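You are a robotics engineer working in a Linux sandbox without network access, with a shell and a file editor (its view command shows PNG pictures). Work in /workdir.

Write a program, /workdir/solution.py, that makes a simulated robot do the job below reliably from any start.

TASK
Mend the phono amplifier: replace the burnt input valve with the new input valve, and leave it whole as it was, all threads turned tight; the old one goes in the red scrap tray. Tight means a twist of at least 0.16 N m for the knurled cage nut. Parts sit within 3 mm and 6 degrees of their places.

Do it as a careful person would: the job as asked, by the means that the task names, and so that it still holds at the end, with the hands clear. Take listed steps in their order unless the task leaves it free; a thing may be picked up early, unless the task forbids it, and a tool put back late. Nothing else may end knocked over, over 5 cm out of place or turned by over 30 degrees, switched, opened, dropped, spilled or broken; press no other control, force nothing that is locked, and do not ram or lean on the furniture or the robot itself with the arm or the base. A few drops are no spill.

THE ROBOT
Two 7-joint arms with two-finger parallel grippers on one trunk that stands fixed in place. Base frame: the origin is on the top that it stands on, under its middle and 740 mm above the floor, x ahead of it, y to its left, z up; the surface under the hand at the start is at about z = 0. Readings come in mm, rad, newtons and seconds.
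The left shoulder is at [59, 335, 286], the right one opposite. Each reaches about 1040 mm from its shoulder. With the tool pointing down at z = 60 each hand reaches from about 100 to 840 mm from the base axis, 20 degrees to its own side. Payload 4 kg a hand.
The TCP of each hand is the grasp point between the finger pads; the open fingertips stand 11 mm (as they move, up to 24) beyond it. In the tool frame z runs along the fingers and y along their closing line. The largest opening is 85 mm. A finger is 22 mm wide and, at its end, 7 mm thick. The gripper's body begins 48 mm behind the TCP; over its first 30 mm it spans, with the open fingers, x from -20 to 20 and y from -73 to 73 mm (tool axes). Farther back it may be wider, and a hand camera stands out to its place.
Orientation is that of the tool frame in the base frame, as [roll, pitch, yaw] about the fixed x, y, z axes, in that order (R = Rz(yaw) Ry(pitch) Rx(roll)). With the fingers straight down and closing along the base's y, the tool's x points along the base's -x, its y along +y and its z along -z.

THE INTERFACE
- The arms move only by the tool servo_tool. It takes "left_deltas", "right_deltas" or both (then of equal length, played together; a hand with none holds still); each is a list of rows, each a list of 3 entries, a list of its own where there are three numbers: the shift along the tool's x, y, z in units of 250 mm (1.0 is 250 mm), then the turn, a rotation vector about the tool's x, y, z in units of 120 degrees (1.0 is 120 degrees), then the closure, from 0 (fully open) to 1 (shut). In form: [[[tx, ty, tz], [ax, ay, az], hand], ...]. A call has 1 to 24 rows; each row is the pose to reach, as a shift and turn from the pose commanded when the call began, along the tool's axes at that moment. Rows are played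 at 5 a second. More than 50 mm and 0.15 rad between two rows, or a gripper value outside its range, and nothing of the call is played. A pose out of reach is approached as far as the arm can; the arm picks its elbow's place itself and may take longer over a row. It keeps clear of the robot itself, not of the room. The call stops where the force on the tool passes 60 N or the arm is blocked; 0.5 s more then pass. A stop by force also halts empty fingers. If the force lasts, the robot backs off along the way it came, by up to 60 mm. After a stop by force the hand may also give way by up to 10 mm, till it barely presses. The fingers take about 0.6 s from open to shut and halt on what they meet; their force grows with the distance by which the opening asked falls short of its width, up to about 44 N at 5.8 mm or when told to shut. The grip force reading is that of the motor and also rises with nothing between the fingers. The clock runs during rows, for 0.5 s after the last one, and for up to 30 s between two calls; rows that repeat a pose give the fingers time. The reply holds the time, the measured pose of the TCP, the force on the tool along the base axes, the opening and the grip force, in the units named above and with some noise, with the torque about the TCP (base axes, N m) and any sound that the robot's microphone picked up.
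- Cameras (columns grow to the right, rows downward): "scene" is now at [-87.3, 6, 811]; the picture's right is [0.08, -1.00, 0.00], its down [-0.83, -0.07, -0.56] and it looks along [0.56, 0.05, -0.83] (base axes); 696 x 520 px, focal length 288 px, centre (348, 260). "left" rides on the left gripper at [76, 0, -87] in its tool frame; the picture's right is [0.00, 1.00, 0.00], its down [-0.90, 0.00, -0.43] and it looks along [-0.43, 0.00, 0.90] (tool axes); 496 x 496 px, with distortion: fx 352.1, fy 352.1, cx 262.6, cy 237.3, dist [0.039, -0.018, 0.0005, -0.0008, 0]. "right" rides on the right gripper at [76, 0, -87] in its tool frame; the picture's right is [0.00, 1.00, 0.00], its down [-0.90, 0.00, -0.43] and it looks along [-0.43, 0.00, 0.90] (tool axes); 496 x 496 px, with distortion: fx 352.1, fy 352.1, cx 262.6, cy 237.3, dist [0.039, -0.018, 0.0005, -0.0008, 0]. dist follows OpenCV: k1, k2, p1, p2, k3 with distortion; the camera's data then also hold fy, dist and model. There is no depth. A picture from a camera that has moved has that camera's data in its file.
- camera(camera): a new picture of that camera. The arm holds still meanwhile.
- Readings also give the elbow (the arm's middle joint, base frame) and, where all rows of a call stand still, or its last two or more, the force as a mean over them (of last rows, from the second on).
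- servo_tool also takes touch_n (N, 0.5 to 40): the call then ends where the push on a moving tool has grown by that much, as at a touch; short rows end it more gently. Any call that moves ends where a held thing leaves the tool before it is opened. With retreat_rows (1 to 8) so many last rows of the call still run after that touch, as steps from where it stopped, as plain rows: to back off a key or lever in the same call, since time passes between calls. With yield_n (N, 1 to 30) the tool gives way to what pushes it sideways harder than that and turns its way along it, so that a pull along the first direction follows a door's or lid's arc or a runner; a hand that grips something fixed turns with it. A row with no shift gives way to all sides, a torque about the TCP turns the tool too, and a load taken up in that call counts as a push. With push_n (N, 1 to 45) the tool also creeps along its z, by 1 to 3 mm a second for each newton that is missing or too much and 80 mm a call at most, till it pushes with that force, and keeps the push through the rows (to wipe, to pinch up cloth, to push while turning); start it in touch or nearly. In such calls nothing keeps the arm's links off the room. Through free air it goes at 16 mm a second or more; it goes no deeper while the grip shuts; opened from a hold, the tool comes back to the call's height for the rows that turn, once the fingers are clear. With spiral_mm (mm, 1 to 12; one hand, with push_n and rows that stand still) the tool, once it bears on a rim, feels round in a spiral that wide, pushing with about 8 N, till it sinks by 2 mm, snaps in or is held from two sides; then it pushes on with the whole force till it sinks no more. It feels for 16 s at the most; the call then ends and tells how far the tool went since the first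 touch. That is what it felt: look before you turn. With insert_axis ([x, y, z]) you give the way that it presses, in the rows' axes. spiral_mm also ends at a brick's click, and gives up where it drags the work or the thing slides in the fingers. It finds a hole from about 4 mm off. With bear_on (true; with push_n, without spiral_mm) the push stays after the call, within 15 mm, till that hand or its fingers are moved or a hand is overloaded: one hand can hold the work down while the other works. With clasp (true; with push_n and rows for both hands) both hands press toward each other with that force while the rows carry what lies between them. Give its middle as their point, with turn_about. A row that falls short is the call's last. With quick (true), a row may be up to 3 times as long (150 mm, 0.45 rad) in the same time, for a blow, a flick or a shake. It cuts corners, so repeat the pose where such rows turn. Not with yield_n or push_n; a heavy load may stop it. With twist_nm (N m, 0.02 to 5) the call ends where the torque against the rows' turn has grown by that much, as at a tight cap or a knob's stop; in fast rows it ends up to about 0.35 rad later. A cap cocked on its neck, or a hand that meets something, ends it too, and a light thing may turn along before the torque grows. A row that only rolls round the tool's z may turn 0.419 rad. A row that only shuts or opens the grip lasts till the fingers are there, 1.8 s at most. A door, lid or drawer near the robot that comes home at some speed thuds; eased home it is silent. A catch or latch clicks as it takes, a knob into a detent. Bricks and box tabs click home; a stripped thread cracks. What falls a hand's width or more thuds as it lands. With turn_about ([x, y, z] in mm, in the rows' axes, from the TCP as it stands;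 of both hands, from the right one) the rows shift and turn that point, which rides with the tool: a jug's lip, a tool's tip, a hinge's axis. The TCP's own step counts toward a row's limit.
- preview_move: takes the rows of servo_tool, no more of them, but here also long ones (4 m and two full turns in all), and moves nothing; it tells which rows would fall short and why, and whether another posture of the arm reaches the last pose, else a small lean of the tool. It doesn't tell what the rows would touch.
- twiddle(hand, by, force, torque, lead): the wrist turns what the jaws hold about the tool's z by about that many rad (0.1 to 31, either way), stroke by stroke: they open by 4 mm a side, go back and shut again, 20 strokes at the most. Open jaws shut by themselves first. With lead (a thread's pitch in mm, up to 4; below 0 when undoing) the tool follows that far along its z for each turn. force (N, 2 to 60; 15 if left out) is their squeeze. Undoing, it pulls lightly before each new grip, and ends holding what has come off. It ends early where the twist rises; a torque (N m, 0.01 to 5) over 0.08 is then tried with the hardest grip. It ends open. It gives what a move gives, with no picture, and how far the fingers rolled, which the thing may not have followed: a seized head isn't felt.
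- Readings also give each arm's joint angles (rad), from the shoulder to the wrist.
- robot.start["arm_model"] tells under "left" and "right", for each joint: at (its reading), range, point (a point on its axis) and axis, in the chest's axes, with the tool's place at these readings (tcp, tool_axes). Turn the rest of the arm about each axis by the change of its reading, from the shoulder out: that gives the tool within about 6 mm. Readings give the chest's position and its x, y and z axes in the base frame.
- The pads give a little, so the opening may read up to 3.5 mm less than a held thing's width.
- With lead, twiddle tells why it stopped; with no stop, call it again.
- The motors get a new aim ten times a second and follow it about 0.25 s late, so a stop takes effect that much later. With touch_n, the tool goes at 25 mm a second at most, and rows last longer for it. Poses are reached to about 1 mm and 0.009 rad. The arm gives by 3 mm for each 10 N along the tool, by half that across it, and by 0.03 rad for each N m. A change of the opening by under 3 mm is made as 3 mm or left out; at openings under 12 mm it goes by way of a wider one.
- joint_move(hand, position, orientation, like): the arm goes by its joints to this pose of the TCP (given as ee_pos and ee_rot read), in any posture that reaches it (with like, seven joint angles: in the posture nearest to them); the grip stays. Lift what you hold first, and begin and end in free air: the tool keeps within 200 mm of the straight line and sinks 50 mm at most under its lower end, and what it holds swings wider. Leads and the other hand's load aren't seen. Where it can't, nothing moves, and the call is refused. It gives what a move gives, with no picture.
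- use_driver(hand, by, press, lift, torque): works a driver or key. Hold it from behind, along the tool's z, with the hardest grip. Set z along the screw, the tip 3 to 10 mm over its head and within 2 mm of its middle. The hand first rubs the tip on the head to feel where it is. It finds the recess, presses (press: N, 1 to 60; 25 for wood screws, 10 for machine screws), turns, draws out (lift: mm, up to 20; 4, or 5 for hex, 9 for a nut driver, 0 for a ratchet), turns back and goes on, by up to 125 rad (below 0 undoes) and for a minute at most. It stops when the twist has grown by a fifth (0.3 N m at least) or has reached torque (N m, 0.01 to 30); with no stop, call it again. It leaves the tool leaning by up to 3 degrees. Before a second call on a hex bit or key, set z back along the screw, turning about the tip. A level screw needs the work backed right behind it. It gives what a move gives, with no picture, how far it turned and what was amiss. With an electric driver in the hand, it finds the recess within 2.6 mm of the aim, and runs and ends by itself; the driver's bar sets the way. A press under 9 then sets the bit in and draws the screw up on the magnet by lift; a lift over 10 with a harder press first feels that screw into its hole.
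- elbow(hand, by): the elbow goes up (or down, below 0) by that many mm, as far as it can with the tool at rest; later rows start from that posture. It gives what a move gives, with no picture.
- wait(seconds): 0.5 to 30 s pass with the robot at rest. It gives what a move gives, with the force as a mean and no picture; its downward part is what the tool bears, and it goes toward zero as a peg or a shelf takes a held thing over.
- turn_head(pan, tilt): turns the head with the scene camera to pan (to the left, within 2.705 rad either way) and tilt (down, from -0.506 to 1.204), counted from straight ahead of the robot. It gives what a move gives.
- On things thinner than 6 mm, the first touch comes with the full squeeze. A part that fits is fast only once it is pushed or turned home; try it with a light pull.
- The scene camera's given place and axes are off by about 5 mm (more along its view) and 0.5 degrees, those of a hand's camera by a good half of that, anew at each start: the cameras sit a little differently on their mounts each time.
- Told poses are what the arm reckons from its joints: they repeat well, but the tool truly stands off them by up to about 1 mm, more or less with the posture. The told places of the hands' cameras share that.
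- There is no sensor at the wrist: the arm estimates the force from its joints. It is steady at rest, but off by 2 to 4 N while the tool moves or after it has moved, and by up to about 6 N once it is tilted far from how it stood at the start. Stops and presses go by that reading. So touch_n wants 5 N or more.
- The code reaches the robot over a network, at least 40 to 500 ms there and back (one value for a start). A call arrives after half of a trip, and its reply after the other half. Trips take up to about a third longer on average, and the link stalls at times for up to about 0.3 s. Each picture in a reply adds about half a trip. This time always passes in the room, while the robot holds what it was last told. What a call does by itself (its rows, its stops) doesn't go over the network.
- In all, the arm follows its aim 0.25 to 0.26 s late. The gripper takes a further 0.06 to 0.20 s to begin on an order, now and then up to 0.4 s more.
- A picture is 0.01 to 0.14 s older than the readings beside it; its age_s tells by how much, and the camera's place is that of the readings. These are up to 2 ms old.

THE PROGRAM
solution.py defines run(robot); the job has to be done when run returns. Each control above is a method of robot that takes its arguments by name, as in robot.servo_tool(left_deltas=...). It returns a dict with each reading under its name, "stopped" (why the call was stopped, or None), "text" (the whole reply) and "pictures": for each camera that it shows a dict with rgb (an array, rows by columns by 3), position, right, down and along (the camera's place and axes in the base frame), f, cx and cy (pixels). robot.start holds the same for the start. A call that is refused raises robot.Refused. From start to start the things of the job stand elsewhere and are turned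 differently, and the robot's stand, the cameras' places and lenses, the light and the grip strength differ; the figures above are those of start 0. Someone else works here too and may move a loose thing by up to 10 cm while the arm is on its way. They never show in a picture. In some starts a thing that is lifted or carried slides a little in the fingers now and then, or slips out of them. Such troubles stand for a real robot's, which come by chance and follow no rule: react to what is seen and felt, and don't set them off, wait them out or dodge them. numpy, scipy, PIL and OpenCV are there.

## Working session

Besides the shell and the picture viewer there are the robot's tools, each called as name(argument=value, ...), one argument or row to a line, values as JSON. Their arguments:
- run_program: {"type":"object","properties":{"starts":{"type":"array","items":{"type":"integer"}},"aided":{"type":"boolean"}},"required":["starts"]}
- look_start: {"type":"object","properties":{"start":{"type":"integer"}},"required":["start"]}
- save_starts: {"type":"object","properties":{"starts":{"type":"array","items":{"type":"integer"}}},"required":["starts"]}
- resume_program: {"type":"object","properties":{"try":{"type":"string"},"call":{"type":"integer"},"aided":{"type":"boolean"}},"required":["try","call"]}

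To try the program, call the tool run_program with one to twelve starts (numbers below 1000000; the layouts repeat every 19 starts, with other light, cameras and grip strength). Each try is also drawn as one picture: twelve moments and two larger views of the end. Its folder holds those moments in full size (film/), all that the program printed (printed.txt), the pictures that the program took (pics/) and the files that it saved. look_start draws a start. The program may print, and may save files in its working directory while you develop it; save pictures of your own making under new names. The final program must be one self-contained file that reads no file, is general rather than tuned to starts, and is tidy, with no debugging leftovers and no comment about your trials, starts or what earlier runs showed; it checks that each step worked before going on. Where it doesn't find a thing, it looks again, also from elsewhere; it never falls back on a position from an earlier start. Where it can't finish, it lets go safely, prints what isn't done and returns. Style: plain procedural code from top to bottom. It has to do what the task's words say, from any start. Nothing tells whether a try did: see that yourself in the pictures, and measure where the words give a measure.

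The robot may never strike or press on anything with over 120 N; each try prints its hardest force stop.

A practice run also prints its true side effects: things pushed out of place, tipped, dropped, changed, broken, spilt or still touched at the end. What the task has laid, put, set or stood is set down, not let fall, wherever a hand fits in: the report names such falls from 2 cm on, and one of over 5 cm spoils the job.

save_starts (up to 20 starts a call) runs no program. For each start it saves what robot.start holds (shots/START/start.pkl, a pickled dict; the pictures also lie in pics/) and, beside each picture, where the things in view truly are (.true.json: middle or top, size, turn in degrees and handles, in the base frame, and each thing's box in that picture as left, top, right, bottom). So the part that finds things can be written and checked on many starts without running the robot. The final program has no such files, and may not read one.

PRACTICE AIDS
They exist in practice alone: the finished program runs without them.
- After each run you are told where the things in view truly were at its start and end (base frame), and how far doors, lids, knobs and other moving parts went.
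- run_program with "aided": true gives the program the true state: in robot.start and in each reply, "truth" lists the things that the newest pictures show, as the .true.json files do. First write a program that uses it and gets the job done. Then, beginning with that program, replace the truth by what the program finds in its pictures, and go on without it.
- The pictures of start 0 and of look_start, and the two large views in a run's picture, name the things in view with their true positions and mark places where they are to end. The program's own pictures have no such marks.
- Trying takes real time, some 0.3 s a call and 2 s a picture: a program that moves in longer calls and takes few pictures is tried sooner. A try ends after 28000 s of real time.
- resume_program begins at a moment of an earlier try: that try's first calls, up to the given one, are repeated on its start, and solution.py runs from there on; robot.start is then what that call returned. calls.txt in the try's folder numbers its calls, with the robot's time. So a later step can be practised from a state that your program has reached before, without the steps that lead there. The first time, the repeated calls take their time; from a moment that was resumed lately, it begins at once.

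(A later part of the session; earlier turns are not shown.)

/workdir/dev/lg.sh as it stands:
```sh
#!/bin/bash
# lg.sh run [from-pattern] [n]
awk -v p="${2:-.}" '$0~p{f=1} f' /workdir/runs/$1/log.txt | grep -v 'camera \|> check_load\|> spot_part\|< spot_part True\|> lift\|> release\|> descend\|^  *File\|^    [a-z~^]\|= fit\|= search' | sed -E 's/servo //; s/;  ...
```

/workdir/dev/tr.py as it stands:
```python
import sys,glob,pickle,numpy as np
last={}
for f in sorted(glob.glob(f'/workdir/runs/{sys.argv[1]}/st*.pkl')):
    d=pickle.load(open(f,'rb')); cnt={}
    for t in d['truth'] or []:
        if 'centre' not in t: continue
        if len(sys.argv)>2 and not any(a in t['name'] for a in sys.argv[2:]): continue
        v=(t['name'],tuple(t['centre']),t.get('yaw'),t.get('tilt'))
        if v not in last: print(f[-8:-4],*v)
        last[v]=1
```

```bash
cd /workdir; grep -h "#170 \|#171 \|#188 \|#245 " runs/013_start2/log.txt | sed 's/.* el[0-9]* //' ; grep -h "twidd" runs/013_start*/log.txt runs/012_start*/log.txt| sed 's/.*twidd//; s/ F .* el[0-9]*//' | cut -c1-200; dev/lg.sh 013_start2 "> remove first" 24 | cut -c1-150; dev/lg.sh 013_start2 "> scrap" 30 | grep -A6 "set_down" | cut -c1-170; python dev/tr.py 013_start2 burnt;  dev/lg.sh 013_start13 "> stand_up" 30 | cut -c1-170; tail -32 runs/013_start13/log.txt | grep search
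```

```text
["stopped in row 8 (left hand): the force on the tool changed by as much as was asked; the commanded pose now lies on the row's line, as far along as the tool got"]
['the left tool went since the first touch: [-1.3, 0.2, -3.0]']
['the left tool went since the first touch: [3.9, 0.5, -45.8]', 'heard: snap', 'stopped in row 5 (left hand): it sank and bears again, or is held from two sides; the commanded pose is now the measured one']
['fingers rolled: 12.392', 'strokes: 7', 'stopped: the twist at the wrist rose to the torque asked for']
 l 0 {'by': -20, 'lead': -0.8, 'force': 30} [217.1, -168.0, 163.3][-61.2, -0.0, -0.1] ['fingers rolled: -8.378', 'strokes: 3', 'stopped: it has come off its thread and is still held']
 l 0 {'by': -20, 'lead': -0.8, 'force': 30} [391.2, -142.7, 164.9][-54.0, -0.1, -0.0] ['fingers rolled: -8.203', 'strokes: 3', 'stopped: it has come off its thread and is still held']
 l 0 {'by': 31, 'lead': 0.8, 'force': 15, 'torque': 0.24} [216.9, -167.9, 153.2][-96.0, -0.0, -0.6] ['fingers rolled: 15.184', 'strokes: 6']
 l 0 {'by': 31, 'lead': 0.8, 'force': 15, 'torque': 0.24} [217.3, -167.6, 152.0][84.9, 0.1, 0.9] ['fingers rolled: 12.392', 'strokes: 7', 'stopped: the twist at the wrist rose to the torque asked for'
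 l 0 {'by': 31, 'lead': 0.8, 'force': 15, 'torque': 0.24} [391.8, -142.7, 154.6][-61.9, 0.5, -0.6] ['fingers rolled: 14.486', 'strokes: 6']
 l 0 {'by': 31, 'lead': 0.8, 'force': 15, 'torque': 0.24} [391.8, -142.2, 154.2][43.3, 0.4, 0.5] ['fingers rolled: 5.393', 'strokes: 4', 'stopped: the twist at the wrist rose to the torque asked for']
 r 0 {'by': -20, 'lead': -0.8, 'force': 30} [548.3, -111.4, 165.1][35.6, -0.1, 0.1] ['fingers rolled: -8.378', 'strokes: 3', 'stopped: it has come off its thread and is still held']
 r 0 {'by': -20, 'lead': -0.8, 'force': 30} [377.7, -67.3, 164.9][61.6, -0.2, -0.2] ['fingers rolled: -8.552', 'strokes: 3', 'stopped: it has come off its thread and is still held']
 r 0 {'by': -20, 'lead': -0.8, 'force': 30} [434.5, -140.1, 163.5][48.4, -0.0, -0.1] F [1.4, -0.3, -1.1] Tz -0.13 w 22.0 g 42.6 q [-1.0, 0.6, 2.9] ['fingers rolled: -8.552', 'strokes: 3', 'stopped: it
 r 0 {'by': -20, 'lead': -0.8, 'force': 30} [369.0, 24.0, 164.2][70.2, 0.2, -0.2] F [-1.0, -1.2, 0.0] Tz -0.14 w 22.4 g 43.1 q [-1.0, 0.7, 2.9] ['fingers rolled: -8.552', 'strokes: 3', 'stopped: it ha
> remove first nut
 > unscrew first nut
  > grasp first nut left [0,0,14][-9.5,0,0]^
   #55 t143 l 8  [555.6,67.3,208.7][-136.2,-36.3,20.3] F [2.1,2.3,0.4] Tz -0.48 w 39.6 g 0.2 q [0.3,-0.9,-0.6] el48 
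   #56 t148 l 24  [335.5,-85,209.7][79.7,14.4,0.8] F [0.6,0.9,-0.5] Tz -0.17 w 39.6 g 0.1 q [-0.1,-0.2,1] el65 
   #57 t152 l 13  [218.8,-168.4,210.2][-1.1,0.1,0.2] F [0.6,0.9,0.7] Tz -0.01 w 39.6 g 0.1 q [-0.3,0.2,1.7] el55 
    = measure amp ([304.1,-156.6,0.3][8,0,0],0.93) 
    = measure first nut ([217.4,-168.7,140.4][8,0,0],0.97) 
   #59 t156 l 4 {'touch_n': 9} [216.7,-168.2,154.2][-1.5,0.2,0.1] F [0.2,0.7,0.9] Tz -0.04 w 39.6 g 0.1 q [-0.3,0.2,1.7] el52 
   #61 t159 l 1  [216.2,-168,154.4][-1.6,-0.1,0.1] F [-0.1,-0.6,0.3] Tz -0.08 w 23.7 g 30.9 q [-0.3,0.2,1.7] el52 
  < grasp [-0.1,0,13.7][-9.4,0.3,0.1]^
  #62 t167 l 23  [216.8,-168.5,154.5][-1.7,-0.2,0.1] F [0.3,-0.3,0.9] Tz -0.1 w 32.4 g 0.2 q [-1.1,0.8,1.3] el39 
  #63 t175 l 23  [216.3,-168,154.8][-1.8,0,-0.1] F [0.2,0.1,1] Tz -0.12 w 32.0 g 0.1 q [-1.1,0.8,1.3] el39 
  #64 t183 l 23  [216.1,-168.3,155.5][-1.6,-0.2,0] F [0,-0.3,-0.2] Tz -0.19 w 32.9 g 0.0 q [-1.1,0.8,1.3] el39 
  #65 t191 l 23  [216.5,-168,155.9][-1.7,-0.3,-0.1] F [0.8,1.1,0.8] Tz -0.18 w 32.4 g 0.1 q [-1.1,0.8,1.3] el39 
  #66 t199 l 23  [216.8,-168.3,156.1][-1.6,-0.2,0] F [-1,-0.7,-0.6] Tz -0.17 w 32.4 g 0.0 q [-1.1,0.8,1.3] el38 
  #67 t207 l 23  [216.3,-167.8,156.9][-1.5,0,0] F [0,0.4,0.5] Tz 0.01 w 32.4 g 0.0 q [-1.1,0.8,1.3] el38 
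  #68 t216 l 23  [216.9,-167.9,157.5][-1.6,-0.1,0] F [-1.1,1.2,0.9] Tz -0.1 w 32.0 g 0.1 q [-1.1,0.8,1.3] el38 
  #69 t224 l 23  [216.4,-168.1,157.8][-1.6,0,-0.1] F [-0.2,0.1,1.3] Tz -0.14 w 32.4 g 0.0 q [-1.1,0.8,1.3] el38 
  #70 t252 twidd l 0 {'by': -20,'lead': -0.8,'force': 30} [217.1,-168,163.3][-61.2,0,-0.1] F [0.2,-0.9,0] Tz -0.12 w 23.9 g 39.8 q [0.6,-0.4,-3] el50 
   #71 t254 l 7  [217.5,-167.7,192.1][-61.2,0,-0.1] F [-0.7,0,-0.6] Tz -0.19 w 23.9 g 39.9 q [0.7,-0.4,-3] el51 
     in hand [0,-0.2,-14.3][0,-0.1,0]
 = choose_spot first nut left left [318.3,12.3,23.2][165.6,0,0] cpu1.3
 > set_down [318.3,12.3,23.2][165.6,0,0]
 > set_down [610.4,171.8,61.7][-149.5,31.3,0.3] 9.00
  #151 t501 l 24  [475.6,45.1,206.1][133.6,4.7,-19.1] F [-0.9,-0.8,0.3] Tz -0.03 w 20.5 g 27.5 q [-0.1,0.4,-0.2] el62 
  #152 t506 l 17  [608.3,171.9,89.4][-149.9,31.5,-0.3] F [-0.1,-1.4,1.3] Tz -0.03 w 20.5 g 28.1 q [0.4,0.4,-1.4] el46 
   #154 t510 l 11 {'touch_n': 6} [609.4,171.3,64.7][-149.4,31.7,0] F [0.5,-0.3,2.1] Tz 0.04 w 20.5 g 27.7 q [0.5,0.4,-1.5] el43 ["stop 11 touch"]
  < descend -0.32
  #155 t511 l 1  [609.6,171.2,65.7][-149.4,31.7,0] F [0.4,-1.3,1.3] Tz 0.03 w 20.5 g 27.3 q [0.5,0.4,-1.5] el43 
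   #156 t513 l 1  [609.6,171.2,65.7][-149.4,31.7,0] F [0.7,-1.5,1.4] Tz 0.04 w 36.3 g 0.1 q [0.5,0.4,-1.5] el43 
0006 burnt input valve (255.0, -162.0, 81.0) 8.0 0
0072 burnt input valve (255.0, -163.0, 81.0) 8.0 0
0150 burnt input valve (254.0, -163.0, 116.0) 8.0 0
0153 burnt input valve (621.0, 179.0, 65.0) -149.0 31
0158 burnt input valve (608.0, 172.0, 25.0) -59.0 90
> stand_up new valve
 = choose_grip new valve None 
 = choose_grip new valve (right,[15.9,0,-26][-63.4,90,116.6]) 
 > grasp new valve right [15.9,0,-26][-63.4,90,116.6]
  #36 t84 r 5  [236,103.5,91.8][-95.1,0,-0.2] F [0,-1.8,1.3] Tz -0.07 w 36.4 g 0.2 q [0.2,-0.1,0.4] el54 
  < spot_part False
  !! Trouble the new valve isn't where it was
 !! Trouble the new valve isn't where it was
Traceback (most recent call last):
<run_path>.Trouble: the new valve isn't where it was

mounts {'left': '[-1.6,1.9,0.7][0.3,0.3,0.1]','right': '[1.6,0.8,-3.9][0.5,-0.1,0]','scene': '[0,0,0][0,0,0]'}
   = search ((0.93,[219.4, 84.4, 0.0][80.0, -0.0, 0.0])) 
   = search ((0.93,[219.5, 84.8, 0.0][81.5, -0.0, 0.0])) 
   = search ((0.91,[217.4, 78.4, 0.0][80.0, -0.0, 0.0])) 
   = search ((0.92,[217.9, 78.3, 0.0][81.5, -0.0, 0.0])) 
```

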